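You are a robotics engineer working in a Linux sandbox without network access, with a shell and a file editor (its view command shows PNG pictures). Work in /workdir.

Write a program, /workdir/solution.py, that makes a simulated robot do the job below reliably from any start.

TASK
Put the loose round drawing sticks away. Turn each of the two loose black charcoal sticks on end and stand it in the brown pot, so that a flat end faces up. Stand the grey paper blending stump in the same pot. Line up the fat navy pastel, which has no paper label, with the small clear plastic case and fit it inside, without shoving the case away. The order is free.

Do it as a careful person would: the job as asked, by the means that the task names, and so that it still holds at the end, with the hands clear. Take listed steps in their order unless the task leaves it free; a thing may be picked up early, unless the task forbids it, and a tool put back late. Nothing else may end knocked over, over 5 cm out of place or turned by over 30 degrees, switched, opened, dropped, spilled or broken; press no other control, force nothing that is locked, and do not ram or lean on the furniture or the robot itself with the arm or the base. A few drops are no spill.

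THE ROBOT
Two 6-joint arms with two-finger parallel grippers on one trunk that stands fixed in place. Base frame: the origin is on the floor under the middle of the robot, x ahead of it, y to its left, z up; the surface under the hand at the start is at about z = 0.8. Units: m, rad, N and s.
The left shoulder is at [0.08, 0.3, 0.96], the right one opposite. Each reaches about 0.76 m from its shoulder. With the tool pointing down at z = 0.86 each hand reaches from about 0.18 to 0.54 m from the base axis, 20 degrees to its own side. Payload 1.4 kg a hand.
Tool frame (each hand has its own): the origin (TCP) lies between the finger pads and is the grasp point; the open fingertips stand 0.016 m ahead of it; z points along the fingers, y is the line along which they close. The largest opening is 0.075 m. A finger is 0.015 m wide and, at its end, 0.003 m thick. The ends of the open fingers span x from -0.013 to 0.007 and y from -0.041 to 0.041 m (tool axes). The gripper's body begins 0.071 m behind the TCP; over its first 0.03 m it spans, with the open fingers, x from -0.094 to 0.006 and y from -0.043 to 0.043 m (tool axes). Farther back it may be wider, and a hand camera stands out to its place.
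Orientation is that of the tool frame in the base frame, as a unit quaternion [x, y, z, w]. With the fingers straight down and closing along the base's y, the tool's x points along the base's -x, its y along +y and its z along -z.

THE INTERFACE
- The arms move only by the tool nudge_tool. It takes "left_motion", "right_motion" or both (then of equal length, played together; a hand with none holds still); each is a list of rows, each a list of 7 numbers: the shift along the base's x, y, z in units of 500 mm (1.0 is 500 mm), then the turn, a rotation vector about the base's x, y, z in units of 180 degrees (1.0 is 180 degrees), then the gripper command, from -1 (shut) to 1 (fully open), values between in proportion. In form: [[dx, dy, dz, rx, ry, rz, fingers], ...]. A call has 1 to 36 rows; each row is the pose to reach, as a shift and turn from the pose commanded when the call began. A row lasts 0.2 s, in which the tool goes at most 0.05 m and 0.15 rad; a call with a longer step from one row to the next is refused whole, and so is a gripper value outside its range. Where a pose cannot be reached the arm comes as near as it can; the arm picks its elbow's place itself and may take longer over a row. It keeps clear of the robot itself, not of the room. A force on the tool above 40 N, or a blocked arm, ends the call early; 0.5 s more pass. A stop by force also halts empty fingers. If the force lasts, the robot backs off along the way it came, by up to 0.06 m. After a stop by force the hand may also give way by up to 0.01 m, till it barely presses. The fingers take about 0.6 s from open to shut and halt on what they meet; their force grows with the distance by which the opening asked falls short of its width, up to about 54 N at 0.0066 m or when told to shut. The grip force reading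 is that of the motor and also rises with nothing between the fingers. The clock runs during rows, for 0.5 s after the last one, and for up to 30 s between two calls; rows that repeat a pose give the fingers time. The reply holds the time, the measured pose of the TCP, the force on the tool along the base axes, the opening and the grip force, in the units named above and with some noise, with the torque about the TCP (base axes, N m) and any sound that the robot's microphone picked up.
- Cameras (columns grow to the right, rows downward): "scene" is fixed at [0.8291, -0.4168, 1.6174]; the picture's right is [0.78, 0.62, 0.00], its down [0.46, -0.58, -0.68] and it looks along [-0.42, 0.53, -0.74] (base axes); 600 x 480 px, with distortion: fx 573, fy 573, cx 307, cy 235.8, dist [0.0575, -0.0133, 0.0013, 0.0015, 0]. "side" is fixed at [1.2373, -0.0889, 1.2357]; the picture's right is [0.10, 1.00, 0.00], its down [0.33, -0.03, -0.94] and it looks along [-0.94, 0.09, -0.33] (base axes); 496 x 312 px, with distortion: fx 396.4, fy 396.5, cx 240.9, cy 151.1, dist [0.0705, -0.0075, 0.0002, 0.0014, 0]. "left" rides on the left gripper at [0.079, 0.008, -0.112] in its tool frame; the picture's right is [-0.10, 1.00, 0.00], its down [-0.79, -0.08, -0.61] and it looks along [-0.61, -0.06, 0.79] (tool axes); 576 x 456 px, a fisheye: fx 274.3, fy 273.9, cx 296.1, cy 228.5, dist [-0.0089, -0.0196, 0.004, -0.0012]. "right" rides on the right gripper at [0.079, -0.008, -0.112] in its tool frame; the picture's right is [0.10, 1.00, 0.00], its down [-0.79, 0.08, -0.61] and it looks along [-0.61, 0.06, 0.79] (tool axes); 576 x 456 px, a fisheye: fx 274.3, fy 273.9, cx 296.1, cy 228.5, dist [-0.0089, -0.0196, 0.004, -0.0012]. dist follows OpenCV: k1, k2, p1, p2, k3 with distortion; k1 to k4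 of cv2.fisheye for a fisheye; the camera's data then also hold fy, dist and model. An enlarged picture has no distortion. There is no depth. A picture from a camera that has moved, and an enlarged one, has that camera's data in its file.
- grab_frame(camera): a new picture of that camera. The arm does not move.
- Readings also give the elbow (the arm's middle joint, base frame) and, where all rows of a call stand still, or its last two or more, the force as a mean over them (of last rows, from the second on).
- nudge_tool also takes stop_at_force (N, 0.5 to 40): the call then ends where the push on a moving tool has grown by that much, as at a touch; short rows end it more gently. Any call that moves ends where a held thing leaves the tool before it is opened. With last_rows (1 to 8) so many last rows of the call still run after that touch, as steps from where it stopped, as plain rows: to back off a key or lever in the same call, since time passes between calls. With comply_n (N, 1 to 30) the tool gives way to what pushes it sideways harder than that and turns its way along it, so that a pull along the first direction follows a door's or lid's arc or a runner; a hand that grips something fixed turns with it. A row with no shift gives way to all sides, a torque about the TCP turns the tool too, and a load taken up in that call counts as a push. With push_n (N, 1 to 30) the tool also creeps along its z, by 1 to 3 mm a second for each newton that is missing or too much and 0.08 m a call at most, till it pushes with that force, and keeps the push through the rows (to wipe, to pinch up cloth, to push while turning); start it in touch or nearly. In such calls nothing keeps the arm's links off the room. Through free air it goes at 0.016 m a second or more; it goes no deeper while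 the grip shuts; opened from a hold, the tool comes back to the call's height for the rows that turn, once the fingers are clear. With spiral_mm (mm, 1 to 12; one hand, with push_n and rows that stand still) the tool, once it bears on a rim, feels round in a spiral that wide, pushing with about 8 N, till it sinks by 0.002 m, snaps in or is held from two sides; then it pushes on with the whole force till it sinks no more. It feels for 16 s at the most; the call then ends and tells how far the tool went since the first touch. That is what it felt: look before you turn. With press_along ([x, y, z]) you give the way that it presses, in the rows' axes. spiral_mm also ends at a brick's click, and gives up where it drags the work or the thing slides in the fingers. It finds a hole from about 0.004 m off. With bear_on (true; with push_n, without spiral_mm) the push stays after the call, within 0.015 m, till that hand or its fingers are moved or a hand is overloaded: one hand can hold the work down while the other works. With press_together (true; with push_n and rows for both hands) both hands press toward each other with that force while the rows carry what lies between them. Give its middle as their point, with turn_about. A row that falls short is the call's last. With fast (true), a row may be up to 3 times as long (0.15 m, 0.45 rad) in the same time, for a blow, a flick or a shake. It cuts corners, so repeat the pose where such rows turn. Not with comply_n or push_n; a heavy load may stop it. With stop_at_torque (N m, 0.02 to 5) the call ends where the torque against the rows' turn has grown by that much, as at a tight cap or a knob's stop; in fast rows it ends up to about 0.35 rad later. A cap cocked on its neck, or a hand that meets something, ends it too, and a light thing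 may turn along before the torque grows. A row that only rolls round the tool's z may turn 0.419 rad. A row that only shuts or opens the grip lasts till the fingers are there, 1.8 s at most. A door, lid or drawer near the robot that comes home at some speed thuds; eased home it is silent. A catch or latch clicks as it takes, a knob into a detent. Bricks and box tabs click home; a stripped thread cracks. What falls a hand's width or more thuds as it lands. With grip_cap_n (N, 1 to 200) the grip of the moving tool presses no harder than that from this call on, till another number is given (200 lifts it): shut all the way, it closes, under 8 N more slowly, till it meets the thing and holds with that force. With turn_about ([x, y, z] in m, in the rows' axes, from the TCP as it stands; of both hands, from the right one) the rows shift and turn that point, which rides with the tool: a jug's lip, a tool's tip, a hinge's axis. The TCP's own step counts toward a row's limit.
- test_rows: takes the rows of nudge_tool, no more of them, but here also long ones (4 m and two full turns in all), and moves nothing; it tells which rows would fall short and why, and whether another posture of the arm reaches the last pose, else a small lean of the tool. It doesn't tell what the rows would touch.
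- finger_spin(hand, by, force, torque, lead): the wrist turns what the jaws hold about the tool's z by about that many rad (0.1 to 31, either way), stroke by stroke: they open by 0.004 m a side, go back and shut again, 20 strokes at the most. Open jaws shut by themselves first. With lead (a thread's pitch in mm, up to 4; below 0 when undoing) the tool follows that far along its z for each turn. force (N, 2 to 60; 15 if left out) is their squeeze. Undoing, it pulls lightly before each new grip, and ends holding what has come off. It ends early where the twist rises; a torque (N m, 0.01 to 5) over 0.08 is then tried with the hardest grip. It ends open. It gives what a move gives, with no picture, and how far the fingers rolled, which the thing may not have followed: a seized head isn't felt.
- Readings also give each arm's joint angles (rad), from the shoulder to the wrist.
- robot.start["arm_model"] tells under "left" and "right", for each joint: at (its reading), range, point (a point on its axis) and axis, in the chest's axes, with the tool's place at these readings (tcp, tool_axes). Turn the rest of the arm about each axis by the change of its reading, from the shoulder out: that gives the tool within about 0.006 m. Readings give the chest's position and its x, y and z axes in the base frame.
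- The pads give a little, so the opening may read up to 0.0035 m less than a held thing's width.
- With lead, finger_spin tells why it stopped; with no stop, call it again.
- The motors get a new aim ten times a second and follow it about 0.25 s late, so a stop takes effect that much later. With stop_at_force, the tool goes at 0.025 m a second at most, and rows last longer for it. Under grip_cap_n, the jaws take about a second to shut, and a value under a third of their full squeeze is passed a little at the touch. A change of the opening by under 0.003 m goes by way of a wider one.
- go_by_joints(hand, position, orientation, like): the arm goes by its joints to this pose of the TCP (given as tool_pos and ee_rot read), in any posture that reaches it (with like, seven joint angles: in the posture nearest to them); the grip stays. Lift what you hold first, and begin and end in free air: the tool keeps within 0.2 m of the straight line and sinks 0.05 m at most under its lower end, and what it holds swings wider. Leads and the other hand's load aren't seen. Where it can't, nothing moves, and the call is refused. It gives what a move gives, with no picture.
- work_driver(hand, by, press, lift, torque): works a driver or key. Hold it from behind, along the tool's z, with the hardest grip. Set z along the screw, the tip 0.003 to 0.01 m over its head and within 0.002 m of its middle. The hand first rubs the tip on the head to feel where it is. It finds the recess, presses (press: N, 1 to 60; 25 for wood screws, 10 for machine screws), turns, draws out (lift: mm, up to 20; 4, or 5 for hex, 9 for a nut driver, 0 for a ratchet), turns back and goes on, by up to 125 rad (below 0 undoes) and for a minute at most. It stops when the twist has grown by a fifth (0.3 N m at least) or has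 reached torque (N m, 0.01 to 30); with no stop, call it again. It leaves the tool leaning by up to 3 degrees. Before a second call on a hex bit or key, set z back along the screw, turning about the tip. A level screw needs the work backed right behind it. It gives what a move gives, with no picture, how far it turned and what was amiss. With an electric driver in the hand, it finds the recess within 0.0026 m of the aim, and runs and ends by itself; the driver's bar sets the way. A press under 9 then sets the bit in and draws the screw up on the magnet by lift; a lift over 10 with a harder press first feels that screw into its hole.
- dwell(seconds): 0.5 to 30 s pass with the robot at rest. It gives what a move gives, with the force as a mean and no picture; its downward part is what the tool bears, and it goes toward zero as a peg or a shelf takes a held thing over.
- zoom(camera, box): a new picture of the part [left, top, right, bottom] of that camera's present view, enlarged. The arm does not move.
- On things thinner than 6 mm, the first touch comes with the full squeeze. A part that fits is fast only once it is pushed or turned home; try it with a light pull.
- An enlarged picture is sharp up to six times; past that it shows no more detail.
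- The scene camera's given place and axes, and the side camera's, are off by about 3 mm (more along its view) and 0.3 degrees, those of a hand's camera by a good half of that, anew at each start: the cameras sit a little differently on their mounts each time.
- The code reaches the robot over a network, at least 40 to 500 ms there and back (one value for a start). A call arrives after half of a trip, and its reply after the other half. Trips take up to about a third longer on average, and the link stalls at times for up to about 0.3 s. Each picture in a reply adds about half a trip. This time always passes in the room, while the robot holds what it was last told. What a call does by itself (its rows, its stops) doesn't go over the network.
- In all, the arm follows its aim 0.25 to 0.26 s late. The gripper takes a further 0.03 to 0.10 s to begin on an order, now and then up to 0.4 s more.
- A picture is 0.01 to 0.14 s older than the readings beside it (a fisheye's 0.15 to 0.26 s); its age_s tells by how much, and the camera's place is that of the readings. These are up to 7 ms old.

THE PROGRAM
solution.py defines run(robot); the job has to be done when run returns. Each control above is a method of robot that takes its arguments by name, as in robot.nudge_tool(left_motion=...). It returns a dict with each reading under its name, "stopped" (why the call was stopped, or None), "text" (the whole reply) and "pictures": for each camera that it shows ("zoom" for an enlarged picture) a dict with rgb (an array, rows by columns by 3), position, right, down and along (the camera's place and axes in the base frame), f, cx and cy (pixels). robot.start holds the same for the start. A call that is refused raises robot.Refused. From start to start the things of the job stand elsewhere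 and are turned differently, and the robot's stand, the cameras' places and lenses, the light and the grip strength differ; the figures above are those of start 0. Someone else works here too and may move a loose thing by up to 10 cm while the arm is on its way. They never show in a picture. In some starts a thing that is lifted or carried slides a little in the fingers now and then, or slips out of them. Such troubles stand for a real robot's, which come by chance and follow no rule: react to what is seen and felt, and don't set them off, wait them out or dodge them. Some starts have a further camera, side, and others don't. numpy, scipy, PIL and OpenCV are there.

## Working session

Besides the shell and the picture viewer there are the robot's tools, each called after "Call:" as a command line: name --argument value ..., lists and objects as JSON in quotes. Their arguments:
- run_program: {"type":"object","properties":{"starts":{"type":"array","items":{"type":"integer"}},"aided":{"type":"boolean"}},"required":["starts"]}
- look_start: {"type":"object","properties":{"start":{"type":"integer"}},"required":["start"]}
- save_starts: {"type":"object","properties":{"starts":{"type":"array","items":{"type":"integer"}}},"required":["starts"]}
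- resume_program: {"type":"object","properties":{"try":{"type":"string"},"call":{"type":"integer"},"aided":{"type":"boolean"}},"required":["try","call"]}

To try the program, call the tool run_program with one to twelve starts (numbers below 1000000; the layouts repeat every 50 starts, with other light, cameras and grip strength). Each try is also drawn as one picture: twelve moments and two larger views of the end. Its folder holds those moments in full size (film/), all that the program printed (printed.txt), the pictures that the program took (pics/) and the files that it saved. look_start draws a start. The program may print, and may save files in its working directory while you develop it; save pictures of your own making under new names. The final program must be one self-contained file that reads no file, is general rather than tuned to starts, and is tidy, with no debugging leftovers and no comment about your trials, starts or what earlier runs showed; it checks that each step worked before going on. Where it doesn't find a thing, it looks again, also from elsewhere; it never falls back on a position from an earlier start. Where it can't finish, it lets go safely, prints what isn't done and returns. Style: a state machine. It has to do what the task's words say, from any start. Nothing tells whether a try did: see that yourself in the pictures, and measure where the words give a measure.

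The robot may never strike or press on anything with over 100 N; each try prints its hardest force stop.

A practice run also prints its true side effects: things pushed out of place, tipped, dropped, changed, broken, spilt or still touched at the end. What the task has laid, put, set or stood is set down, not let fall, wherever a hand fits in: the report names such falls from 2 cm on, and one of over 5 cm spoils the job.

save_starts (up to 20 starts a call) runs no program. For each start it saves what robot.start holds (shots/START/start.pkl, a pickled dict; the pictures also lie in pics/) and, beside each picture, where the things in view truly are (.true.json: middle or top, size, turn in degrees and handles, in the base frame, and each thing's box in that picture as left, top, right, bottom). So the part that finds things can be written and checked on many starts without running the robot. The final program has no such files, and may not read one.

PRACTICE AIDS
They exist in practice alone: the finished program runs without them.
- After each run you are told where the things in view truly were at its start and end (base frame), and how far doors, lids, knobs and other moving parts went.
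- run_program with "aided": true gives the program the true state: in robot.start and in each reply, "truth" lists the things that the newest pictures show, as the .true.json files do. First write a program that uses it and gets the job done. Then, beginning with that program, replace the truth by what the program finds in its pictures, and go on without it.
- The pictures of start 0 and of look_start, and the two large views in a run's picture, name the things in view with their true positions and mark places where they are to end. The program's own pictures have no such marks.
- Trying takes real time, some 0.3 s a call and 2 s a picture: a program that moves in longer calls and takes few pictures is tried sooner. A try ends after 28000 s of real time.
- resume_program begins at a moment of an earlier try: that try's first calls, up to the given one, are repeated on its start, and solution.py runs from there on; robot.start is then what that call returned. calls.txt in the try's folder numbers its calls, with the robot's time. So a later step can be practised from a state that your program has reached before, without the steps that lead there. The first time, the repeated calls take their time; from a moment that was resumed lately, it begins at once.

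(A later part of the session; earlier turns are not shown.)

```bash
cd /workdir; ls; ls runs/009_start0 | head -30; wc -l src/*.py dev/hook.py; cat runs/009_start0/log.txt | cut -c1-260 | head -150
```

```text
dev
pics
runs
shots
solution.py
src
start0
calls.txt
ev.pkl
film
film.png
log.txt
pics
printed.txt
solution.py
   75 src/a_head.py
  372 src/b_vision.py
  211 src/c_arm.py
  250 src/d_plan.py
  391 src/e_job.py
   94 dev/hook.py
 1393 total
SURVEY #0 t=0
  swing #1 l True to 220,470,950 miss -1.1,0.4,-1.1 gap41.8
  swing #2 r True to 220,-470,950 miss -0.9,1.1,-1.2 gap37.2
  spot po po 740,94,842 y0 s0.92
  spot ch ch 479,175,805 y107 s0.94 | ch 402,104,805 y85 s0.93
  spot bl bl 351,213,807 y91 s0.77
  spot na na 477,33,812 y60 s0.68
  spot cl cl 471,-120,814 y10 s0.73
  edge 0.254 stood 0 boxed False things 6
CHOOSE #7 t=10
  plan ch 479,175,805 y107 s0.94 left b22 r0 cost 0.0 
FETCH #7 t=10
  swing #8 l True to 464,220,862 miss 0.0,-2.3,-3.4 gap33.6
  near #9 ch 473,171,805 y108 s0.69 d -5.2,-4.3,0.0  T[ch 475,176,805 y107 t0]
  touch #12 True misread -5.7 miss -1.7,0.7,-0.0
  near #13 ch 477,172,805 y108 s0.74 d 3.9,1.0,0.0  T[ch 475,176,805 y107 t0]
  fingers #14 0 gap 9.1 at 458,213,816  =>  T[ch 469,171,806 y108 t31] T[po 737,94,842 y-79 t0]
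STAND #15 t=37
  held #16 38.0,0.0,28.9 -> 34.1,1.0,27.3 b23->23 s0.75  true-in-tool 36,3,27 wt0  T[ch 465,170,850 y107 t32]
  swing #17 l True to 666,128,1014 miss -2.4,-1.5,-8.7 gap9.1
  held #18 34.1,1.0,27.3 -> 33.4,0.2,27.4 b23->23 s0.61  true-in-tool 26,-3,19 wt79  T[ch 669,122,991 y43 t84]
  pot #18 po 731,96,824 y-0 s0.55 d -9,2,-18 tilt [5.9 0.5]  T[po 737,94,842 y-79 t0]
  settle #20 l True to 730,117,993 miss -0.7,-0.4,3.1 gap9.1
  go #22 miss -3.7,2.9,-2.7  T[ch 745,107,866 y69 t87] T[po 737,94,842 y-80 t0]
  go #23 miss -0.9,-0.1,-4.5  T[ch 746,106,866 y68 t87] T[po 737,94,842 y-80 t0]
  go #24 miss -0.4,0.0,-4.2  T[ch 746,106,866 y66 t86] T[po 737,94,842 y-80 t0]
  fingers #25 34 gap 34.1 at 746,114,889  T[ch 746,106,866 y66 t86] T[po 737,94,842 y-80 t0] =>  T[ch 750,113,866 y62 t81] T[po 737,94,842 y-80 t0]
  go #26 miss -0.1,2.2,17.1  T[ch 722,86,862 y-150 t96] T[po 737,95,842 y-77 t0]
SURVEY #26 t=63
  swing #27 l True to 220,470,950 miss -0.9,-2.7,-6.9 gap37.9
  spot po po 739,94,842 y0 s0.89
  gained True
  spot ch ch 402,104,805 y85 s0.93
  spot bl bl 351,213,807 y91 s0.77
  spot na na 477,33,812 y58 s0.68
  spot cl cl 471,-121,814 y10 s0.73
  edge 0.254 stood 1 boxed False things 5
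CHOOSE #32 t=68
  plan ch 402,104,805 y85 s0.93 left b22 r0 cost 0.0 
FETCH #32 t=68
  swing #33 l True to 405,151,862 miss 0.8,-1.4,-2.2 gap34.1
  near #34 ch 395,103,805 y87 s0.71 d -6.6,-0.5,0.0  T[ch 398,104,805 y85 t0]
  touch #38 True misread -3.9 miss -0.8,0.1,-0.1
  near #39 ch 399,103,805 y87 s0.72 d 4.3,-0.2,0.0  T[ch 398,104,805 y85 t0]
  fingers #40 0 gap 9.1 at 395,150,816  =>  T[ch 390,103,806 y87 t47] T[po 737,95,842 y-77 t0]
STAND #41 t=97
  held #42 38.7,0.0,29.3 -> 36.1,0.7,28.8 b23->23 s0.75  true-in-tool 39,2,28 wt1  T[ch 388,102,853 y86 t47]
  swing #43 l True to 657,105,1016 miss -2.2,-1.3,-8.4 gap9.1
  held #44 36.1,0.7,28.8 -> 42.2,-0.0,28.7 b23->20 s0.56  true-in-tool 27,-1,19 wt77  T[ch 662,108,992 y-77 t93]
  pot #44 po 729,99,826 y-0 s0.55 d -10,5,-16 tilt [5.6 0.5]  T[po 737,95,842 y-77 t0]
  settle #45 l True to 720,85,1003 miss 0.3,0.3,-5.9 gap9.1
  go #47 miss -1.7,0.2,-5.2  T[ch 737,82,880 y-114 t97] T[po 737,95,842 y-77 t0]
  go #48 miss -2.3,1.1,-5.0  T[ch 740,80,879 y-120 t98] T[po 737,95,842 y-77 t0]
  go #49 miss -1.3,0.9,-5.1  T[ch 743,79,879 y-125 t98] T[po 737,95,842 y-77 t0]
  fingers #50 34 gap 34.1 at 737,76,908  T[ch 743,79,879 y-125 t98] T[po 737,95,842 y-77 t0] =>  T[ch 739,74,866 y-127 t102] T[po 737,95,842 y-77 t0]
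  go #51 miss 1.0,-1.9,27.2  T[ch 720,88,862 y-146 t98] T[po 737,94,842 y-79 t0]
SURVEY #51 t=121
  swing #52 l True to 220,470,950 miss 3.2,1.0,-4.6 gap37.2
  spot po po 739,93,842 y0 s0.88
  gained True
  spot ch 
  spot bl bl 351,213,807 y91 s0.77
  spot na na 476,33,812 y62 s0.68
  spot cl cl 472,-121,814 y10 s0.73
  edge 0.254 stood 2 boxed False things 4
CHOOSE #57 t=126
  plan bl 351,213,807 y91 s0.77 left b22 r0 cost 0.0 
FETCH #57 t=126
  swing #58 l True to 351,171,862 miss -1.1,1.1,-4.0 gap38.2
  near #59 None d   T[bl 345,214,807 y91 t0]
SURVEY #59 t=142
  swing #60 l True to 220,470,950 miss 0.9,-2.3,1.7 gap38.2
  spot po po 739,94,842 y0 s0.87
  spot ch 
  spot bl bl 351,213,807 y91 s0.77
  spot na na 477,33,812 y59 s0.68
  spot cl cl 471,-120,814 y10 s0.73
  edge 0.254 stood 2 boxed False things 4
CHOOSE #65 t=149
  plan bl 351,213,807 y91 s0.77 left b22 r0 cost 0.0 
FETCH #65 t=149
  swing #66 l True to 352,171,862 miss -0.9,2.3,-0.3 gap38.2
  near #67 None d   T[bl 345,214,807 y91 t0]
SURVEY #67 t=165
  swing #68 l True to 220,470,950 miss 0.8,-1.8,1.2 gap38.2
  spot po po 739,94,842 y0 s0.87
  spot ch 
  spot bl bl 603,261,807 y177 s0.59
  spot na na 477,34,812 y58 s0.66
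  spot cl cl 472,-121,814 y10 s0.72
  edge 0.254 stood 2 boxed False things 4
CHOOSE #74 t=172
  plan na 477,34,812 y58 s0.66 right b10 r3 cost 0.8 
FETCH #74 t=172
  swing #76 r True to 476,34,869 miss 1.3,-1.3,-2.4 gap74.9
  near #77 na 472,38,812 y60 s0.86 d -4.9,4.3,0.0  T[na 473,34,811 y58 t0]
  touch #79 True misread 0.9 miss -3.3,-1.0,5.0
  near #80 na 473,36,812 y59 s0.80 d 1.4,-1.8,0.0  T[na 473,34,811 y58 t0]
  settle #82 r True to 472,36,824 miss 0.2,-0.5,3.7 gap74.9
  fingers #83 0 gap 50.9 at 471,36,819  =>  T[na 473,34,811 y58 t1] T[cl 469,-121,813 y-170 t0]
FIT_IN #84 t=212
  swing #86 r True to 471,-119,867 miss -1.3,-0.6,-4.4 gap50.9
  held #87 -0.4,0.0,8.9 -> -0.4,0.4,10.4 b0->-0 s0.65  true-in-tool -2,-1,7 wt1  T[na 472,-121,865 y-169 t19]
  near #87 cl 468,-117,813 y9 s0.72 d -3.6,3.1,-0.4  T[cl 469,-121,813 y-170 t0]
  settle #90 r True to 467,-116,853 miss 1.0,0.4,2.3 gap50.9
  held #91 -0.4,0.4,10.4 -> -0.4,0.6,8.4 b-0->0 s0.64  true-in-tool -3,0,7 wt0  T[na 467,-120,845 y-171 t19]
  near #91 cl 468,-118,813 y10 s0.64 d -0.2,-0.3,0.0  T[cl 469,-121,813 y-170 t0]
  go #92 miss -2.8,-2.3,-12.9  T[na 470,-118,831 y-169 t19] T[cl 469,-120,813 y-170 t0]
  go #93 miss 6.3,2.6,21.0  T[na 464,-120,869 y-169 t19] T[cl 469,-120,813 y-170 t0]
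RELOCATE #93 t=239
  swing #95 r True to 476,34,879 miss -1.6,2.5,4.7 gap50.9
  spot cl cl 472,-120,814 y9 s0.73
FIT_IN #97 t=251
  swing #99 r True to 471,-118,867 miss -2.0,-4.3,-12.3 gap50.9
  held #100 -0.4,0.6,8.4 -> -0.4,0.5,9.1 b0->-0 s0.65  true-in-tool -2,-0,6 wt2  T[na 473,-117,873 y-171 t19]
  near #100 cl 468,-116,814 y8 s0.72 d -4.0,3.8,0.0  T[cl 469,-120,813 y-170 t0]
  settle #102 r True to 467,-114,852 miss 0.3,-0.1,-0.4 gap50.9
  held #103 -0.4,0.5,9.1 -> -0.4,0.8,9.9 b-0->-0 s0.64  true-in-tool -4,-0,7 wt0  T[na 467,-119,847 y-172 t19]
  near #103 cl 468,-114,814 y9 s0.64 d 0.1,1.8,0.4  T[cl 469,-120,813 y-170 t0]
  settle #106 r True to 467,-112,854 miss -2.4,-0.6,-4.5 gap50.9
  held #107 -0.4,0.8,9.9 -> -0.4,0.9,9.4 b-0->-0 s0.64  true-in-tool -3,0,7 wt1  T[na 470,-116,852 y-171 t19]
  near #107 cl 468,-115,813 y9 s0.67 d -0.1,-1.1,-1.2  T[cl 469,-120,813 y-170 t0]
  settle #110 r True to 466,-114,852 miss -0.5,-0.1,0.4 gap50.9
  held #111 -0.4,0.9,9.4 -> -0.4,0.9,9.6 b-0->-0 s0.64  true-in-tool -3,-1,7 wt0  T[na 467,-117,845 y-170 t19]
  near #111 cl 468,-116,814 y9 s0.63 d 0.1,-0.6,0.8  T[cl 469,-120,813 y-170 t0]
  go #112 miss -0.5,-1.2,-12.3  T[na 467,-116,832 y-171 t18] T[cl 469,-119,813 y-171 t1]
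  go #113 miss 4.6,1.9,24.7  T[na 463,-118,866 y-171 t18] T[cl 469,-119,813 y-171 t0]
RELOCATE #113 t=293
  swing #115 r True to 476,34,879 miss -0.3,2.0,5.3 gap50.9
  spot cl cl 471,-118,814 y8 s0.74
FIT_IN #117 t=305
  swing #119 r True to 470,-117,868 miss -0.4,-3.2,-11.2 gap50.9
  held #120 -0.4,0.9,9.6 -> -0.4,1.3,8.6 b-0->-0 s0.63  true-in-tool -2,0,6 wt2  T[na 471,-116,873 y-171 t18]
  near #120 cl 467,-115,814 y8 s0.71 d -4.0,2.9,0.4  T[cl 469,-119,813 y-171 t0]
  settle #123 r True to 466,-114,852 miss -0.2,-0.6,-3.2 gap50.9
  held #124 -0.4,1.3,8.6 -> -0.4,0.8,9.4 b-0->-0 s0.65  true-in-tool -4,0,6 wt0  T[na 467,-118,850 y-172 t18]
  near #124 cl 467,-114,813 y8 s0.67 d -0.3,1.8,-0.9  T[cl 469,-119,813 y-171 t0]
  settle #125 r True to 466,-112,852 miss -0.6,-0.3,-0.4 gap50.9
  held #126 -0.4,0.8,9.4 -> -0.4,0.5,8.6 b-0->-0 s0.64  true-in-tool -4,1,6 wt0  T[na 468,-116,847 y-172 t18]
  near #126 cl 467,-113,813 y9 s0.67 d 0.1,0.1,0.0  T[cl 469,-119,813 y-171 t0]
  go #127 miss -0.5,-1.8,-13.8  T[na 468,-115,833 y-171 t18] T[cl 469,-118,813 y-172 t1]
  go #128 miss 5.6,3.0,30.2  T[na 462,-117,861 y-171 t19] T[cl 469,-118,813 y-172 t0]
RELOCATE #128 t=337
LAY #128 t=337
  swing #130 r True to 476,34,869 miss -2.1,0.2,-1.5 gap50.9
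  touch #133 True misread 3.3 miss -1.1,-1.1,5.7
  fingers #134 75 gap 74.9 at 477,35,818  T[na 480,31,813 y58 t3] T[cl 469,-118,813 y-172 t0] =>  T[na 479,31,811 y58 t2] T[cl 469,-118,813 y-172 t0]
SURVEY #135 t=358
  swing #137 r True to 220,-470,950 miss -0.3,-1.3,-8.0 gap37.2
  spot po po 739,94,842 y0 s0.88
```

```bash
cd /workdir; cat src/e_job.py
```

```text
# ------------------------------------------------------------------ measuring

def search_window(kind, edge):
    """Centre and reach of the part of the table where such a thing can be."""
    if kind is POT:
        return np.array([0.68, 0.03]), (0.24, 0.32)
    return np.array([(edge + 0.78) / 2, 0.0]), ((0.78 - edge) / 2, 0.44)


def near(view, expected, reach, ranged=False):
    """The thing that best matches an expected one, with its ends in the same order."""
    def unlikeness(thing):
        return (np.linalg.norm((thing.middle - expected.middle)[:2]) / 0.1
                + abs(line_angle(thing.yaw - expected.yaw)) - 2 * thing.score)

    found = find(view, expected.kind, expected.middle, (reach, reach), 5, ranged)
    seen = min(found, key=unlikeness, default=None)
    if seen and np.cos(seen.yaw - expected.yaw) < 0:
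        seen.pose = seen.pose @ turn(np.pi * UP)
    return seen


def follow_held(view, pose, held):
    """A held thing's pose in the tool frame, after whatever it has slid."""
    x, y, z = pose[:3, :3].T
    guess = Thing(held.kind, pose @ held.pose)
    if held.kind is PASTEL:
        seen = fit(view, guess, [z, 0.3 * y], [view.sight_axes(guess.middle)[2]])
    else:
        axis = guess.pose[:3, 0]
        seen = fit(view, guess, [axis, y], [y, np.cross(axis, y)], origin(pose))
    if seen.score < held.kind.least_score:
        seen = guess
    view.hide(seen.surface, margin=3)
    return Thing(held.kind, np.linalg.inv(pose) @ seen.pose, seen.score)


def sight_pot(view, expected):
    """The pot from close by: where it is, and how it seems to lean; None if it isn't there."""
    across, down, ray = view.sight_axes(expected.middle)
    steps = np.arange(-0.036, 0.037, 0.006)
    guesses = [shift(a * across + b * down + c * ray) @ expected.pose
               for a, b, c in product(steps, steps, (-0.015, 0.015))]
    guesses.sort(key=lambda pose: -agreement(view, POT, pose, 0.003))
    fits = [fit(view, Thing(POT, pose), [across, down, 2 * ray], 0.7 * np.eye(3)[:2],
                origin(pose) + UP * POT.height / 2) for pose in guesses[:3]]
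    return next(iter(surest(fits, POT.least_score)), None)


def pot_mouth(view, pot):
    """Colours on a patch that covers the pot's mouth and what stands out of it."""
    return view.sample(level_grid(pot.middle[:2], (0.06, 0.06), 0.001, TABLE + POT.height + 0.01))


def has_gained(before, after):
    """Does one patch show something as wide as a stick that the other lacks?"""
    change = np.nan_to_num(after - before)
    changed = (np.abs(change - np.median(change, (0, 1))) > (0.3, 0.2)).any(-1)
    return cv2.morphologyEx(np.uint8(changed), cv2.MORPH_OPEN, np.ones((4, 4))).sum() > 60


def lies_in(pastel, case):
    along, across, _ = (pastel.middle - case.middle) @ case.pose[:3, :3]
    return (abs(along) < 0.036 and abs(across) < 0.008
            and abs(line_angle(pastel.yaw - case.yaw)) < 12 * DEGREE)


# ----------------------------------------------------------- the state machine

class State(Enum):
    SURVEY = auto()
    CHOOSE = auto()
    FETCH = auto()
    STAND = auto()
    FIT = auto()
    RELOCATE = auto()
    LAY = auto()
    FINISH = auto()
    END = auto()


class Job:
    """Each state is a method that does one step, checks it and returns the next state."""
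    MOST_FETCHES = 20
    ORDER = {CHARCOAL: 0, STUMP: 4, PASTEL: 6}

    def __init__(self, robot):
        self.robot = robot
        self.arms = {side: Arm(robot, side) for side in SHOULDERS}
        self.world = self.plan = self.held = None
        self.stood = []  # kinds of the sticks seen to stand in the pot
        self.released = None  # kind of a stick let go in the pot and not yet seen there
        self.mouth = None  # the pot's mouth at the last survey
        self.boxed = False
        self.mirages = []  # things that the hand's camera did not bear out
        self.fetches = self.relocations = 0

    @property
    def arm(self):
        return self.arms[self.plan.grasp.side]

    def wanted(self):
        """How many things of each kind should be in sight on the table."""
        return {POT: 1, PASTEL: int(not self.boxed), CASE: int(not self.boxed),
                CHARCOAL: 2 - self.stood.count(CHARCOAL), STUMP: 1 - self.stood.count(STUMP)}

    def grab(self, camera):
        return View(self.robot.grab_frame(camera=camera)["pictures"][camera])

    def enlarge(self, scene, points):
        """An enlarged scene picture round some points."""
        pixels = scene.pixels(points)
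        size = np.array(scene.colours.shape[1::-1])
        half = size / 2 * np.clip(1.3 * (np.ptp(pixels, axis=0) / size).max(), 0.25, 1)
        centre = np.clip((pixels.min(0) + pixels.max(0)) / 2, half, size - half)
        frame = [int(edge) for edge in (*(centre - half), *(centre + half))]
        return View(self.robot.zoom(camera="scene", box=frame)["pictures"]["zoom"])

    def spot(self, scene, kind, edge, count, hidden=()):
        """Things of one kind in the scene picture; doubtful ones are checked in an enlargement."""
        things = []
        for guess in find(scene, kind, *search_window(kind, edge), leniency=0.15)[:count + 3]:
            surplus = len(things) >= count
            if surplus and guess.score < kind.least_score + 0.2:
                break
            if guess.score < 0.8 or surplus:
                close = self.enlarge(scene, guess.surface)
                for thing in hidden:
                    close.hide(thing.surface)
                guess = max(find(close, kind, guess.middle, (0.012, 0.012), 2, leniency=1),
                            key=lambda thing: thing.score)
            if self.is_credible(guess, things, 0.2 * surplus):
                things.append(guess)
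        return things

    def is_credible(self, thing, known, margin=0.0):
        doubted = any(other.kind is thing.kind and other.coincides(thing) for other in self.mirages)
        return (thing.score >= thing.kind.least_score + max(margin, 0.25 * doubted)
                and not any(other.kind is thing.kind and other.distance_to(thing.middle) < 0.003
                            for other in known))

    def other_views(self, scene):
        """Further pictures of the table, from ever farther afield."""
        for x, y in product((0.38, 0.62), (-0.25, 0.0, 0.25)):
            yield self.enlarge(scene, level_grid((x, y), (0.14, 0.14), 0.0699, TABLE).reshape(-1, 3))
        if "side" in self.robot.start["pictures"]:
            yield self.grab("side")
        for arm in self.arms.values():
            sign = np.sign(SHOULDERS[arm.side][1])
            for x, y in ((0.33, 0.25), (0.33, 0.08), (0.46, 0.12)):
                arm.swing(shift([x, sign * y, 0.97]) @ tool_axes(np.pi - sign * 0.5, -0.35),
                          self.world)
                yield arm.look()
            arm.park(self.world)

    def survey(self):
        """Clear the view, see what the last step did, and find what is left."""
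        for arm in self.arms.values():
            arm.park(self.world)
        scene = self.grab("scene")
        edge = table_edge(scene)
        things = self.spot(scene, POT, edge, 1)[:1]
        if things:
            mouth = pot_mouth(self.enlarge(scene, things[0].surface), things[0])
            if self.released and (self.mouth is None or has_gained(self.mouth, mouth)):
                self.stood.append(self.released)
            self.mouth = mouth
        elif self.released:
            self.stood.append(self.released)
        self.released = None
        for kind in STICKS:
            things += self.spot(scene, kind, edge, self.wanted()[kind])
        pastels = self.spot(scene, PASTEL, edge, 1)[:1]
        for pastel in pastels:
            scene.hide(pastel.surface, margin=1)
        things += pastels + self.spot(scene, CASE, edge, 1, pastels)[:1]
        self.world = World(scene, edge, things)
        self.search(scene)
        pastel, case = self.world.one(PASTEL), self.world.one(CASE)
        if pastel and case:
            self.boxed = lies_in(pastel, case)
        return State.CHOOSE

    def search(self, scene):
        """Look again, also from elsewhere, for things that the scene picture didn't show."""
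        def missing():
            return [kind for kind, count in self.wanted().items()
                    if sum(thing.kind is kind for thing in self.world.things) < count]

        for view in self.other_views(scene) if missing() else ():
            for kind in missing():
                for thing in find(view, kind, *search_window(kind, self.world.edge)):
                    if kind in missing() and self.is_credible(thing, self.world.things, 0.12):
                        self.world.swap(None, thing)
            if not missing():
                break

    def loose(self):
        return [thing for thing in self.world.things
                if thing.kind in STICKS or thing.kind is PASTEL and not self.boxed]

    def choose(self):
        """Take up the thing that is easiest to stow next."""
        world = self.world
        plans = [best_plan(world, thing, len(self.stood)) for thing in self.loose()
                 if world.one(POT if thing.kind in STICKS else CASE)]
        plans = [plan for plan in plans if plan]
        if not plans or self.fetches >= self.MOST_FETCHES:
            return State.FINISH
        self.plan = min(plans, key=lambda plan: plan.cost + self.ORDER[plan.thing.kind])
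        self.fetches += 1
        self.relocations = 0
        return State.FETCH

    def fetch(self):
        """Look at the thing from above, feel for the table beside it, grip it and lift it."""
        arm, world, thing, grasp = self.arm, self.world, self.plan.thing, self.plan.grasp
        for other in self.arms.values():
            if other is not arm:
                other.park(world)
        arm.opening = approach_gap(thing.kind)
        if not arm.swing(raised(grasp.pose(thing), HOVER), world):
            return State.SURVEY
        seen = near(arm.look(), thing, 0.06)
        if seen is None:
            self.mirages.append(thing)
            return State.SURVEY
        if (np.linalg.norm(seen.middle - thing.middle) > 0.035
                or abs(line_angle(seen.yaw - thing.yaw)) > 15 * DEGREE):
            world.swap(thing, seen)
            return State.CHOOSE
        for _ in range(3):
            if not arm.touch_table(grasp.reachable_pose(seen)):
                return State.SURVEY
            seen = near(arm.look(), seen, 0.025)
            if seen is None:
                return State.SURVEY
            pose = grasp.reachable_pose(seen)
            if thing.kind is PASTEL:
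                arm.settle(pose, 0.002, PASTEL_PINCH)
                break
            if (np.linalg.norm(arm.miss(pose, STICK_PINCH)[:2]) < 0.005
                    and abs(turn_between(arm.pose, pose)[2]) < 6 * DEGREE):
                break
        self.held = as_gripped(arm.pose, seen, grasp)
        arm.set_fingers(0)
        if not arm.holds(thing.kind):
            arm.set_fingers(approach_gap(thing.kind))
            return State.SURVEY
        world.swap(thing)
        arm.rise(HOVER + 0.02)
        if not arm.holds(thing.kind):
            return State.SURVEY
        if self.plan.stopover:
            return State.LAY
        return State.STAND if thing.kind in STICKS else State.FIT

    def stand(self):
        """Turn the held stick on end, lower it into the pot and let go of it there."""
        arm, world, kind, slot = self.arm, self.world, self.held.kind, len(self.stood)
        self.held = follow_held(arm.look(), arm.pose, self.held)
        poses = pot_poses(world, arm.side, self.held, world.one(POT), slot)
        if poses is None:
            return State.LAY
        arm.misread = 0.0
        arm.swing(poses[0], world, self.held)
        if not arm.holds(kind):
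            return State.SURVEY
        view = arm.look()
        self.held = follow_held(view, arm.pose, self.held)
        pot = sight_pot(view, world.one(POT))
        if pot is None:
            return State.RELOCATE
        levelling = turn(np.cross(pot.pose[:3, 2], UP), origin(arm.pose))
        askew = np.linalg.inv(arm.pose) @ levelling @ arm.pose
        pot = Thing(POT, levelling @ pot.pose)
        stick = Thing(kind, askew @ self.held.pose)
        poses = pot_poses(world, arm.side, stick, pot, slot)
        if poses is None:
            return State.LAY
        _, entry, seated, _ = poses
        arm.settle(entry, 0.004, foot_of(stick))
        if not arm.holds(kind):
            return State.SURVEY
        arm.look()
        arm.go(seated, pace=0.01)
        for _ in range(2):
            left = -arm.miss(seated, foot_of(stick))[2]
            if left > 0.001:
                arm.rise(-min(left + 0.002, 0.006))
        if not arm.holds(kind):
            self.released = kind
        elif -arm.miss(seated, foot_of(stick))[2] > 0.02:
            arm.go(raised(entry, 0.02), raised(poses[0], 0.02))
            return State.RELOCATE
        arm.set_fingers(approach_gap(kind))
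        self.released = kind
        back = arm.pose @ shift([0, 0, -0.05])
        arm.go(raised(back, 0.01), raised(back @ shift([0, 0, -0.03]), 0.05), pace=0.012)
        return State.SURVEY

    def fit_in(self):
        """Line the held pastel up with the case by eye, lower it in and let go of it there."""
        arm, world, case = self.arm, self.world, self.world.one(CASE)
        grasp = case_grasp(world, arm.side)
        if grasp is None:
            return State.LAY
        depth = CASE.height - FLOOR

        def seat():
            rest = case.middle + UP * (FLOOR + (PASTEL.height - CASE.height) / 2)
            pose = grasp.reachable_pose(case)
            skew = line_angle(case.yaw - Thing(PASTEL, pose @ self.held.pose).yaw)
            return pinned(turn(skew * UP) @ pose, self.held.middle, rest)

        arm.swing(raised(seat(), depth + 0.02), world, self.held)
        for look in range(5):
            if not arm.holds(PASTEL):
                return State.SURVEY
            view = arm.look()
            self.held = follow_held(view, arm.pose, self.held)
            case = near(view, case, 0.035, ranged=True)
            if case is None:
                return State.RELOCATE
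            along, across, _ = arm.miss(seat(), self.held.middle) @ case.pose[:3, :3]
            if (look and abs(across) < 0.0012 and abs(along) < 0.008
                    and abs(turn_between(arm.pose, seat())[2]) < 1.5 * DEGREE):
                break
            arm.settle(raised(seat(), depth + 0.005), 0.001, self.held.middle)
        arm.go(seat(), pace=0.004)
        if arm.holds(PASTEL) and -arm.miss(seat(), self.held.middle)[2] > 0.012:
            arm.rise(0.06)
            return State.RELOCATE
        arm.set_fingers(approach_gap(CASE))
        arm.rise(0.06, pace=0.008)
        view = arm.look()
        pastel = near(view, Thing.on_table(PASTEL, case.middle, case.yaw), 0.03, ranged=True)
        if pastel:
            view.hide(pastel.surface, margin=3)
            self.boxed = lies_in(pastel, near(view, case, 0.02, ranged=True) or case)
        return State.SURVEY

    def relocate(self):
        """The pot or the case wasn't where it should be: find it anew, with the thing in hand."""
        arm, world = self.arm, self.world
        target, state = (POT, State.STAND) if self.held.kind in STICKS else (CASE, State.FIT)
        self.relocations += 1
        if self.relocations > 2:
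            return State.LAY
        arm.swing(raised(self.plan.grasp.pose(self.plan.thing), HOVER + 0.01), world, self.held)
        if not arm.holds(self.held.kind):
            return State.SURVEY
        found = self.spot(self.grab("scene"), target, world.edge, 1)
        if not found:
            return State.LAY
        world.swap(world.one(target), found[0])
        return state

    def lay(self):
        """Set the held thing down: at its stopover, or else where it came from."""
        arm, world, grasp = self.arm, self.world, self.plan.grasp
        kind, pose = self.held.kind, grasp.pose(self.plan.thing)
        if self.plan.stopover:
            options = grasps(world, arm.side, self.plan.stopover, [grasp.lean / DEGREE], 0)
            pose = next(option for option in options if not option.flip).pose(self.plan.stopover)
        arm.swing(raised(pose, HOVER), world, self.held)
        if arm.holds(kind):
            arm.touch_table(pose)
            arm.set_fingers(approach_gap(kind))
            arm.rise(HOVER + 0.02, pace=0.01)
        return State.SURVEY

    def finish(self):
        for arm in self.arms.values():
            arm.park(self.world)
        undone = [f"a {kind.name} is not seen to stand in the pot" for kind in STICKS
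                  for _ in range(max(self.wanted()[kind],
                                     sum(thing.kind is kind for thing in self.loose())))]
        undone += ["the navy pastel is not seen to lie in its case"] * (not self.boxed)
        print("Not done: " + "; ".join(undone) if undone else "Everything is put away.")
        return State.END


def run(robot):
    job = Job(robot)
    steps = {State.SURVEY: job.survey, State.CHOOSE: job.choose, State.FETCH: job.fetch,
             State.STAND: job.stand, State.FIT: job.fit_in, State.RELOCATE: job.relocate,
             State.LAY: job.lay, State.FINISH: job.finish}
    state = State.SURVEY
    while state is not State.END:
        state = steps[state]()
```

```bash
cd /workdir; cat src/a_head.py src/b_vision.py
```

```text
"""Put the loose drawing sticks away.

Two charcoal sticks and the blending stump are stood in the pot, and the navy
pastel is laid in its clear case. A state machine surveys the table, picks one
thing, stows it and surveys again, so a thing that was moved or has slipped is
simply found and fetched once more.

Poses are 4 x 4 matrices in the base frame; many functions take stacks of them.
"""
from dataclasses import dataclass
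from enum import Enum, auto
from itertools import product

import cv2
import numpy as np
from scipy.spatial.transform import Rotation

UP = np.array([0.0, 0.0, 1.0])
DEGREE = np.pi / 180
TABLE = 0.8
FLOOR = 0.004  # thickness of the bottom of both the pot and the case


# -------------------------------------------------------------------- geometry

def heading(yaw):
    return np.stack([np.cos(yaw), np.sin(yaw), np.zeros_like(yaw)], -1)


def shift(vector):
    vector = np.asarray(vector, float)
    pose = np.tile(np.eye(4), vector.shape[:-1] + (1, 1))
    pose[..., :3, 3] = vector
    return pose


def turn(vector, about=(0, 0, 0)):
    """The motion that turns by a rotation vector about a point."""
    vector = np.array(vector, float)
    pose = shift(np.zeros_like(vector))
    pose[..., :3, :3] = Rotation.from_rotvec(vector.reshape(-1, 3)).as_matrix().reshape(
        vector.shape + (3,))
    return shift(about) @ pose @ shift(np.negative(about))


def turn_between(start, end):
    return Rotation.from_matrix(end[:3, :3] @ start[:3, :3].T).as_rotvec()


def origin(pose):
    return pose[..., :3, 3]


def carry(pose, points):
    """Points that are given in a pose's own frame, in the frame outside."""
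    return np.asarray(points) @ np.swapaxes(pose[..., :3, :3], -1, -2) + pose[..., None, :3, 3]


def pinned(pose, point, place):
    """The pose, shifted so that a point of its own frame comes to a place."""
    return shift(place - carry(pose, [point])[..., 0, :]) @ pose


def tool_axes(yaw, lean=0.0, roll=0.0):
    """Fingers down and the tool's x toward yaw; rolled about that line, then leaned toward it."""
    x, y = np.eye(3)[:2]
    return (turn(np.multiply.outer(yaw, UP)) @ turn(np.multiply.outer(np.pi + roll, x))
            @ turn(np.multiply.outer(lean, y)))


def line_angle(angle):
    """The angle between two undirected lines, within a quarter turn."""
    return (angle + np.pi / 2) % np.pi - np.pi / 2


# ------------------------------------------------------------------ the things

def rod(profile):
    """Surface points of a body round the x axis, from (x, radius) pairs."""
    around = np.linspace(0, 2 * np.pi, 24, endpoint=False)
    return np.array([[x, r * np.cos(a), r * np.sin(a)] for x, r in profile for a in around])


def vase(profile):
    """Surface points of a body round the z axis, from (z, radius) pairs."""
    return rod(profile)[:, ::-1]


def box(length, width, height, corner):
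    """Surface points of a box with rounded upright edges."""
    return np.array([[sx * (length / 2 - corner + corner * np.cos(a)),
                      sy * (width / 2 - corner + corner * np.sin(a)), sz * height / 2]
                     for sx, sy, sz in product((-1, 1), repeat=3)
                     for a in np.linspace(0, np.pi / 2, 4)])


@dataclass(frozen=True, eq=False)
class Part:
    """A convex piece of a thing. Its cue weighs by how much it is lighter, bluer, and either
    lighter or darker than its surroundings; steps beyond its limits belong to other things."""
    points: np.ndarray
    cue: tuple
    limits: tuple
    probes: int

    def step(self, inner, outer, dim):
        """How much a change of colour looks like this part's edge (-1 to 1); NaN if hidden."""
        change = inner - outer
        value = np.tanh(change @ np.float32(self.cue[:2]) + self.cue[2] * np.abs(change[..., 0]))
        value[(np.abs(change) > self.limits).any(-1)] = 0
        value[outer[..., 0] < dim] = 0.15
        return value


@dataclass(frozen=True, eq=False)
class Kind:
    """A sort of thing, with the ranges by which its colour differs from the table's."""
    name: str
    length: float
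    width: float
    height: float
    parts: tuple
    lightness: tuple
    blueness: tuple
    least_score: float

    def suits(self, contrast):
        light, blue = np.moveaxis(contrast, -1, 0)
        return ((self.lightness[0] < light) & (light < self.lightness[1])
                & (self.blueness[0] < blue) & (blue < self.blueness[1]))


CHARCOAL = Kind("charcoal stick", 0.124, 0.010, 0.010,
                (Part(rod([(-0.062, 0.0046), (0.062, 0.0046)]), (-1.8, 0, 0), (9, 0.8), 64),),
                (-9, -0.6), (-0.5, 0.8), 0.55)
STUMP = Kind("blending stump", 0.145, 0.014, 0.014,
             (Part(rod([(-0.0725, 0.001), (-0.052, 0.007), (0.052, 0.007), (0.0725, 0.001)]),
                   (0, 6, 4), (1.5, 0.45), 56),),
             (-1.1, 0.8), (-0.15, 0.45), 0.5)
STUMP_TIPS = tuple(Part(rod([(x, 0.005)]), (-2.5, 0, 0), (9, 0.6), 7) for x in (-0.0585, 0.0585))
PASTEL = Kind("navy pastel", 0.051, 0.023, 0.023,
              (Part(rod([(-0.0245, 0.009), (-0.023, 0.0108), (0.023, 0.0108), (0.0245, 0.009)]),
                    (0, 2.2, 0), (9, 9), 48),),
              (-2.6, 0), (0.4, 9), 0.5)
CASE = Kind("clear case", 0.112, 0.032, 0.027,
            (Part(box(0.112, 0.032, 0.027, 0.003), (-1, 20, 0), (0.45, 0.3), 96),),
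            (-0.4, 0.35), (-0.04, 0.3), 0.45)
POT = Kind("pot", 0.075, 0.075, 0.085,
           (Part(vase([(-0.0425, 0.028), (-0.0275, 0.0325), (0.0025, 0.0375), (0.0425, 0.037)]),
                 (0, -6, 1.5), (9, 9), 64),
            Part(vase([(0.0425, 0.033)]), (-2, 0, 0), (9, 9), 32)),
           (-3, 0.9), (-9, 0.3), 0.45)


@dataclass(eq=False)
class Thing:
    """A thing as seen. Its pose lies at its middle, with x along its length."""
    kind: Kind
    pose: np.ndarray
    score: float = 0.0

    @classmethod
    def on_table(cls, kind, place, yaw):
        return cls(kind, shift([*place[:2], TABLE + kind.height / 2]) @ turn(yaw * UP))

    @property
    def middle(self):
        return origin(self.pose)

    @property
    def yaw(self):
        return np.arctan2(self.pose[1, 0], self.pose[0, 0])

    @property
    def surface(self):
        return carry(self.pose, np.concatenate([part.points for part in self.kind.parts]))

    def distance_to(self, points):
        """Level distance from points to the thing's footprint, taken as a capsule."""
        offset = (np.asarray(points) - self.middle)[..., :2]
        axis = heading(self.yaw)[:2]
        half = (self.kind.length - self.kind.width) / 2
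        along = np.clip(offset @ axis, -half, half)
        return np.linalg.norm(offset - along[..., None] * axis, axis=-1) - self.kind.width / 2

    def coincides(self, other):
        parallel = self.kind is POT or abs(line_angle(self.yaw - other.yaw)) < 0.25
        return parallel and self.distance_to(other.middle) < 0.003


# ---------------------------------------------------------------------- seeing

class View:
    """One picture, with its camera's geometry and its colours as lightness and blueness."""

    def __init__(self, picture):
        self.picture = picture
        self.eye = np.asarray(picture["position"], float)
        self.axes = np.array([picture["right"], picture["down"], picture["along"]], float)
        logs = np.log(cv2.GaussianBlur(picture["rgb"].astype(np.float32), (0, 0), 0.7) + 8)
        self.colours = np.dstack([logs.mean(2), logs[..., 2] - logs[..., :2].mean(2)])
        self.dim = np.percentile(self.colours[..., 0], 90) - 1.3
        if picture.get("model") == "fisheye":
            rows, columns = np.indices(logs.shape[:2])
            radius = np.hypot(columns - picture["cx"], rows - picture["cy"])
            self.colours[radius > 1.02 * picture["f"]] = np.nan

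    def pixels(self, points):
        picture = self.picture
        x, y, z = np.moveaxis((np.asarray(points) - self.eye) @ self.axes.T, -1, 0)
        k = picture.get("dist")
        if picture.get("model") == "fisheye":
            r = np.maximum(np.hypot(x, y), 1e-9)
            t = np.minimum(np.arctan2(r, z), 1.6)
            gain = t * (1 + k[0] * t**2 + k[1] * t**4 + k[2] * t**6 + k[3] * t**8) / r
            x, y = x * gain, y * gain
        else:
            z = np.maximum(z, 1e-3)
            x, y = np.clip(x / z, -1.5, 1.5), np.clip(y / z, -1.5, 1.5)
            if k is not None:
                r2 = x * x + y * y
                gain = 1 + k[0] * r2 + k[1] * r2**2 + k[4] * r2**3
                x, y = (x * gain + 2 * k[2] * x * y + k[3] * (r2 + 2 * x * x),
                        y * gain + k[2] * (r2 + 2 * y * y) + 2 * k[3] * x * y)
        return np.stack([picture["cx"] + picture["f"] * x,
                         picture["cy"] + picture.get("fy", picture["f"]) * y], -1)

    def sample(self, points):
        """Colours at a two-dimensional array of points; NaN where they aren't shown."""
        return cv2.remap(self.colours, self.pixels(points).astype(np.float32), None,
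                         cv2.INTER_LINEAR, borderValue=(np.nan,) * 4)

    def hide(self, points, margin=5):
        """Blank out the convex body with these corner points."""
        hull = cv2.convexHull(np.int32(np.round(self.pixels(points))))
        mask = cv2.fillConvexPoly(np.zeros(self.colours.shape[:2], np.uint8), hull, 1)
        self.colours[cv2.dilate(mask, np.ones((2 * margin + 1,) * 2, np.uint8)) > 0] = np.nan

    def grain(self, point):
        """The size of a pixel at that point."""
        return np.linalg.norm(point - self.eye) / self.picture["f"]

    def sight_axes(self, point):
        """Two directions across the line of sight to a point, and that line."""
        ray = (point - self.eye) / np.linalg.norm(point - self.eye)
        across = self.axes[0] - ray * (self.axes[0] @ ray)
        across /= np.linalg.norm(across)
        return np.array([across, np.cross(ray, across), ray])


def outlines(view, kind, pose, plane=None):
    """The edges that a thing shows, as (part, points, outward normals), cast onto a plane
    through its middle. Corners get more than their share of points, so that ends count."""
    plane = view.sight_axes(origin(pose)) if plane is None else plane
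    depth = (origin(pose) - view.eye) @ plane[2]

    def cast(points):
        rays = (carry(pose, points) - view.eye) @ plane.T
        return rays[:, :2] * depth / rays[:, 2:]

    found = []
    for part in kind.parts:
        flat = cast(part.points)
        hull = flat[cv2.convexHull(np.float32(flat * 1000), returnPoints=False)[:, 0]]
        edges = np.roll(hull, -1, 0) - hull
        lengths = np.linalg.norm(edges, axis=1) + 1e-9
        normals = np.column_stack([edges[:, 1], -edges[:, 0]]) / lengths[:, None]
        shares = lengths * np.abs((hull - hull.mean(0)) @ normals.T).max(0)**0.55 + 1e-12
        ends = np.cumsum(shares)
        marks = (np.arange(part.probes) + 0.5) / part.probes * ends[-1]
        edge = np.searchsorted(ends, marks)
        spots = hull[edge] + edges[edge] * (1 - (ends[edge] - marks) / shares[edge])[:, None]
        found.append((part, spots, normals[edge]))
    for part in STUMP_TIPS if kind is STUMP else ():
        facing = part.points[:, 1:] @ ((view.eye - origin(pose)) @ pose[:3, 1:3])
        seam = part.points[np.argsort(-facing)[:part.probes]]
        inward = cast(0.98 * seam) - cast(seam)
        found.append((part, cast(seam), inward / np.linalg.norm(inward, axis=1, keepdims=True)))
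    return [(part, view.eye + depth * plane[2] + spots @ plane[:2], normals @ plane[:2])
            for part, spots, normals in found]


def evidence(view, silhouettes, width):
    """For each part and each point of its silhouette, how clearly the colour steps there."""
    offsets = width * np.array([-1, -2, 1, 2])[:, None, None]
    steps = []
    for part, spots, normals in silhouettes:
        colours = view.sample(spots + offsets * normals)
        steps.append(part.step(colours[:2], colours[2:], view.dim).mean(0))
    return steps


def agreement(view, kind, pose, width):
    steps = evidence(view, outlines(view, kind, pose), width)
    return np.nan_to_num(np.concatenate(steps), nan=0.3).mean()


def interior(kind, spots, normals):
    """Points that lie well inside a silhouette."""
    middle = spots.mean(0)
    inside = spots - normals * kind.width * np.array([0.2, 0.35])[:, None, None]
    return middle + (inside - middle) * (0.75 if kind is STUMP else 1)


def sureness(view, kind, pose):
    """How well the picture bears a thing out: by its edge all round, and by its colour."""
    silhouettes = outlines(view, kind, pose)
    _, spots, normals = silhouettes[0]
    inside = view.sample(interior(kind, spots, normals))
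    around = view.sample(spots + normals * np.array([0.004, 0.008])[:, None, None])
    inside, around = inside[np.isfinite(inside[..., 0])], around[around[..., 0] > view.dim]
    if min(len(inside), len(around)) < 0.5 * len(spots):
        return 0.0
    width = max(0.001, kind.width / 30, 0.7 * view.grain(origin(pose)))
    steps = [np.nan_to_num(step, nan=0.3) for step in evidence(view, silhouettes, width)]
    facing = normals @ np.cross(pose[:3, 0], view.sight_axes(origin(pose))[2])
    stretches = [steps[0][facing >= 0], steps[0][facing < 0], *steps[1:]]
    edge = min(np.concatenate(steps).mean(), min(s.mean() for s in stretches) + 0.2)
    return float(edge * kind.suits(inside - np.median(around, 0)).mean())


def climb(score, start, stride):
    """Pattern search for the highest score, with strides that halve twice."""
    best, top = start, score(start)
    for size in (stride, stride / 2, stride / 4):
        for _ in range(12):
            before = top
            for step in np.concatenate([np.eye(len(start)), -np.eye(len(start))]) * size:
                value = score(best + step)
                if value > top:
                    best, top = best + step, value
            if top == before:
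                break
    return best


def fit(view, guess, shifts, turns=(), pivot=None):
    """Slide a thing's silhouette onto the picture, shifting it along the given
    directions and turning it about the given axes."""
    kind = guess.kind
    pivot = guess.middle if pivot is None else pivot
    shifts = np.reshape(shifts, (-1, 3))
    turns = np.reshape(turns, (-1, 3)) * 2 / kind.length

    def posed(amounts):
        return (shift(amounts[:len(shifts)] @ shifts)
                @ turn(amounts[len(shifts):] @ turns, pivot) @ guess.pose)

    fine = max(0.0007, kind.width / 60, 0.8 * view.grain(guess.middle))
    amounts = np.zeros(len(shifts) + len(turns))
    for width, stride in ((max(fine, 0.0015), 0.003), (fine, 0.001)):
        amounts = climb(lambda a: agreement(view, kind, posed(a), width) - 20 * a @ a,
                        amounts, stride)
    return Thing(kind, posed(amounts), sureness(view, kind, posed(amounts)))


def fit_lying(view, guess, ranged=False):
    """Fit a thing on the table. If ranged, its apparent size also tells how far off it is."""
    shifts = [guess.pose[:3, 0], guess.pose[:3, 1]]
    if ranged:
        shifts.append(2 * view.sight_axes(guess.middle)[2])
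    return fit(view, guess, shifts, [] if guess.kind is POT else [UP])


def level_grid(centre, reach, cell, level):
    xs, ys = (np.arange(-r, r, cell) + c for c, r in zip(centre, reach))
    x, y = np.meshgrid(xs, ys, indexing="ij")
    return np.dstack([x, y, np.full_like(x, level)])


def contrast_map(colours, radius):
    """By how much each cell of a grid differs from the prevailing colour round it."""
    usual = np.ma.median(np.ma.masked_invalid(colours.reshape(-1, 2)), 0).filled(0)
    levels = np.uint8(np.clip(np.nan_to_num(colours - usual) * 60 + 128, 0, 255))
    medians = [cv2.medianBlur(layer, 2 * radius + 1) for layer in cv2.split(levels)]
    return colours - usual - (np.dstack(medians) - 128.0) / 60


def rough_places(view, kind, centre, reach, count):
    """The best matches of a kind's silhouette over all places and headings in a window."""
    cell, pad, directions = 0.002, 60, 16
    grid = level_grid(centre, np.add(reach, pad * cell), cell, TABLE + kind.height / 2)
    colours = view.sample(grid)
    slack = np.ones((5, 5) if kind.height > 0.025 else (3, 3), np.uint8)
    edges = {}
    for k in range(directions):
        dx, dy, _ = 1.4 * heading(2 * np.pi * k / directions)
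        inner, outer = (cv2.warpAffine(colours, np.float32([[1, 0, s * dy], [0, 1, s * dx]]),
                                       colours.shape[1::-1]) for s in (1, -1))
        for part in kind.parts + (STUMP_TIPS if kind is STUMP else ()):
            step = np.nan_to_num(part.step(inner, outer, view.dim), nan=0.15)
            edges[part, k] = (step + cv2.dilate(step, slack)) / 2
    unlike = np.float32(~kind.suits(contrast_map(colours, 30)) & np.isfinite(colours[..., 0]))
    places = grid[pad:-pad, pad:-pad]
    rows, columns = places.shape[:2]

    def shifted(layer, spot):
        i, j = (pad + min(max(round((s - c) / cell), -pad), pad)
                for s, c in zip(spot[:2].tolist(), centre))
        return layer[i:i + rows, j:j + columns]

    best, best_yaw = np.full((rows, columns), -np.inf), np.zeros((rows, columns))
    for yaw in [0.0] if kind is POT else np.arange(0, np.pi, 0.008 / kind.length):
        total = np.zeros((rows, columns), np.float32)
        silhouettes = outlines(view, kind, Thing.on_table(kind, centre, yaw).pose, np.eye(3))
        for part, spots, normals in silhouettes:
            facing = np.round(np.arctan2(normals[:, 1], normals[:, 0]) / (2 * np.pi) * directions)
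            for spot, k in zip(spots, facing.astype(int) % directions):
                total += shifted(edges[part, k], spot)
        for spot in interior(kind, *silhouettes[0][1:])[1]:
            total -= shifted(unlike, spot)
        best_yaw[total > best] = yaw
        best = np.maximum(best, total)
    guesses = []
    while len(guesses) < count and best.max() > -np.inf:
        i, j = np.unravel_index(np.argmax(best), best.shape)
        guesses.append(Thing.on_table(kind, places[i, j], best_yaw[i, j]))
        near = np.linalg.norm(places - places[i, j], axis=-1) < max(reach) / 6
        best[near & (guesses[-1].distance_to(places) < 0.004)] = -np.inf
    return guesses


def surest(things, least_score):
    """The things that score high enough, the surest first and each only once."""
    kept = []
    for thing in sorted(things, key=lambda t: -t.score):
        if thing.score >= least_score and not any(t.coincides(thing) for t in kept):
            kept.append(thing)
    return kept


def find(view, kind, centre, reach, count=8, ranged=False, leniency=0.0):
    """Things of one kind whose middles lie within reach of centre, the surest first."""
    fits = [fit_lying(view, guess, ranged)
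            for guess in rough_places(view, kind, centre[:2], reach, count)]
    return surest(fits, kind.least_score - leniency)


def table_edge(view):
    """The x of the table's near edge, where most of a line along y turns darker."""
    grid = level_grid((0.3, 0), (0.17, 0.4), 0.002, TABLE)
    light = view.sample(grid)[..., 0]
    change = light[4:] - light[:-4]
    shares = (change > 0.12).sum(1) / np.maximum(np.isfinite(change).sum(1), 50)
    return grid[np.flatnonzero(shares > 0.5).max(initial=0), 0, 0]
```

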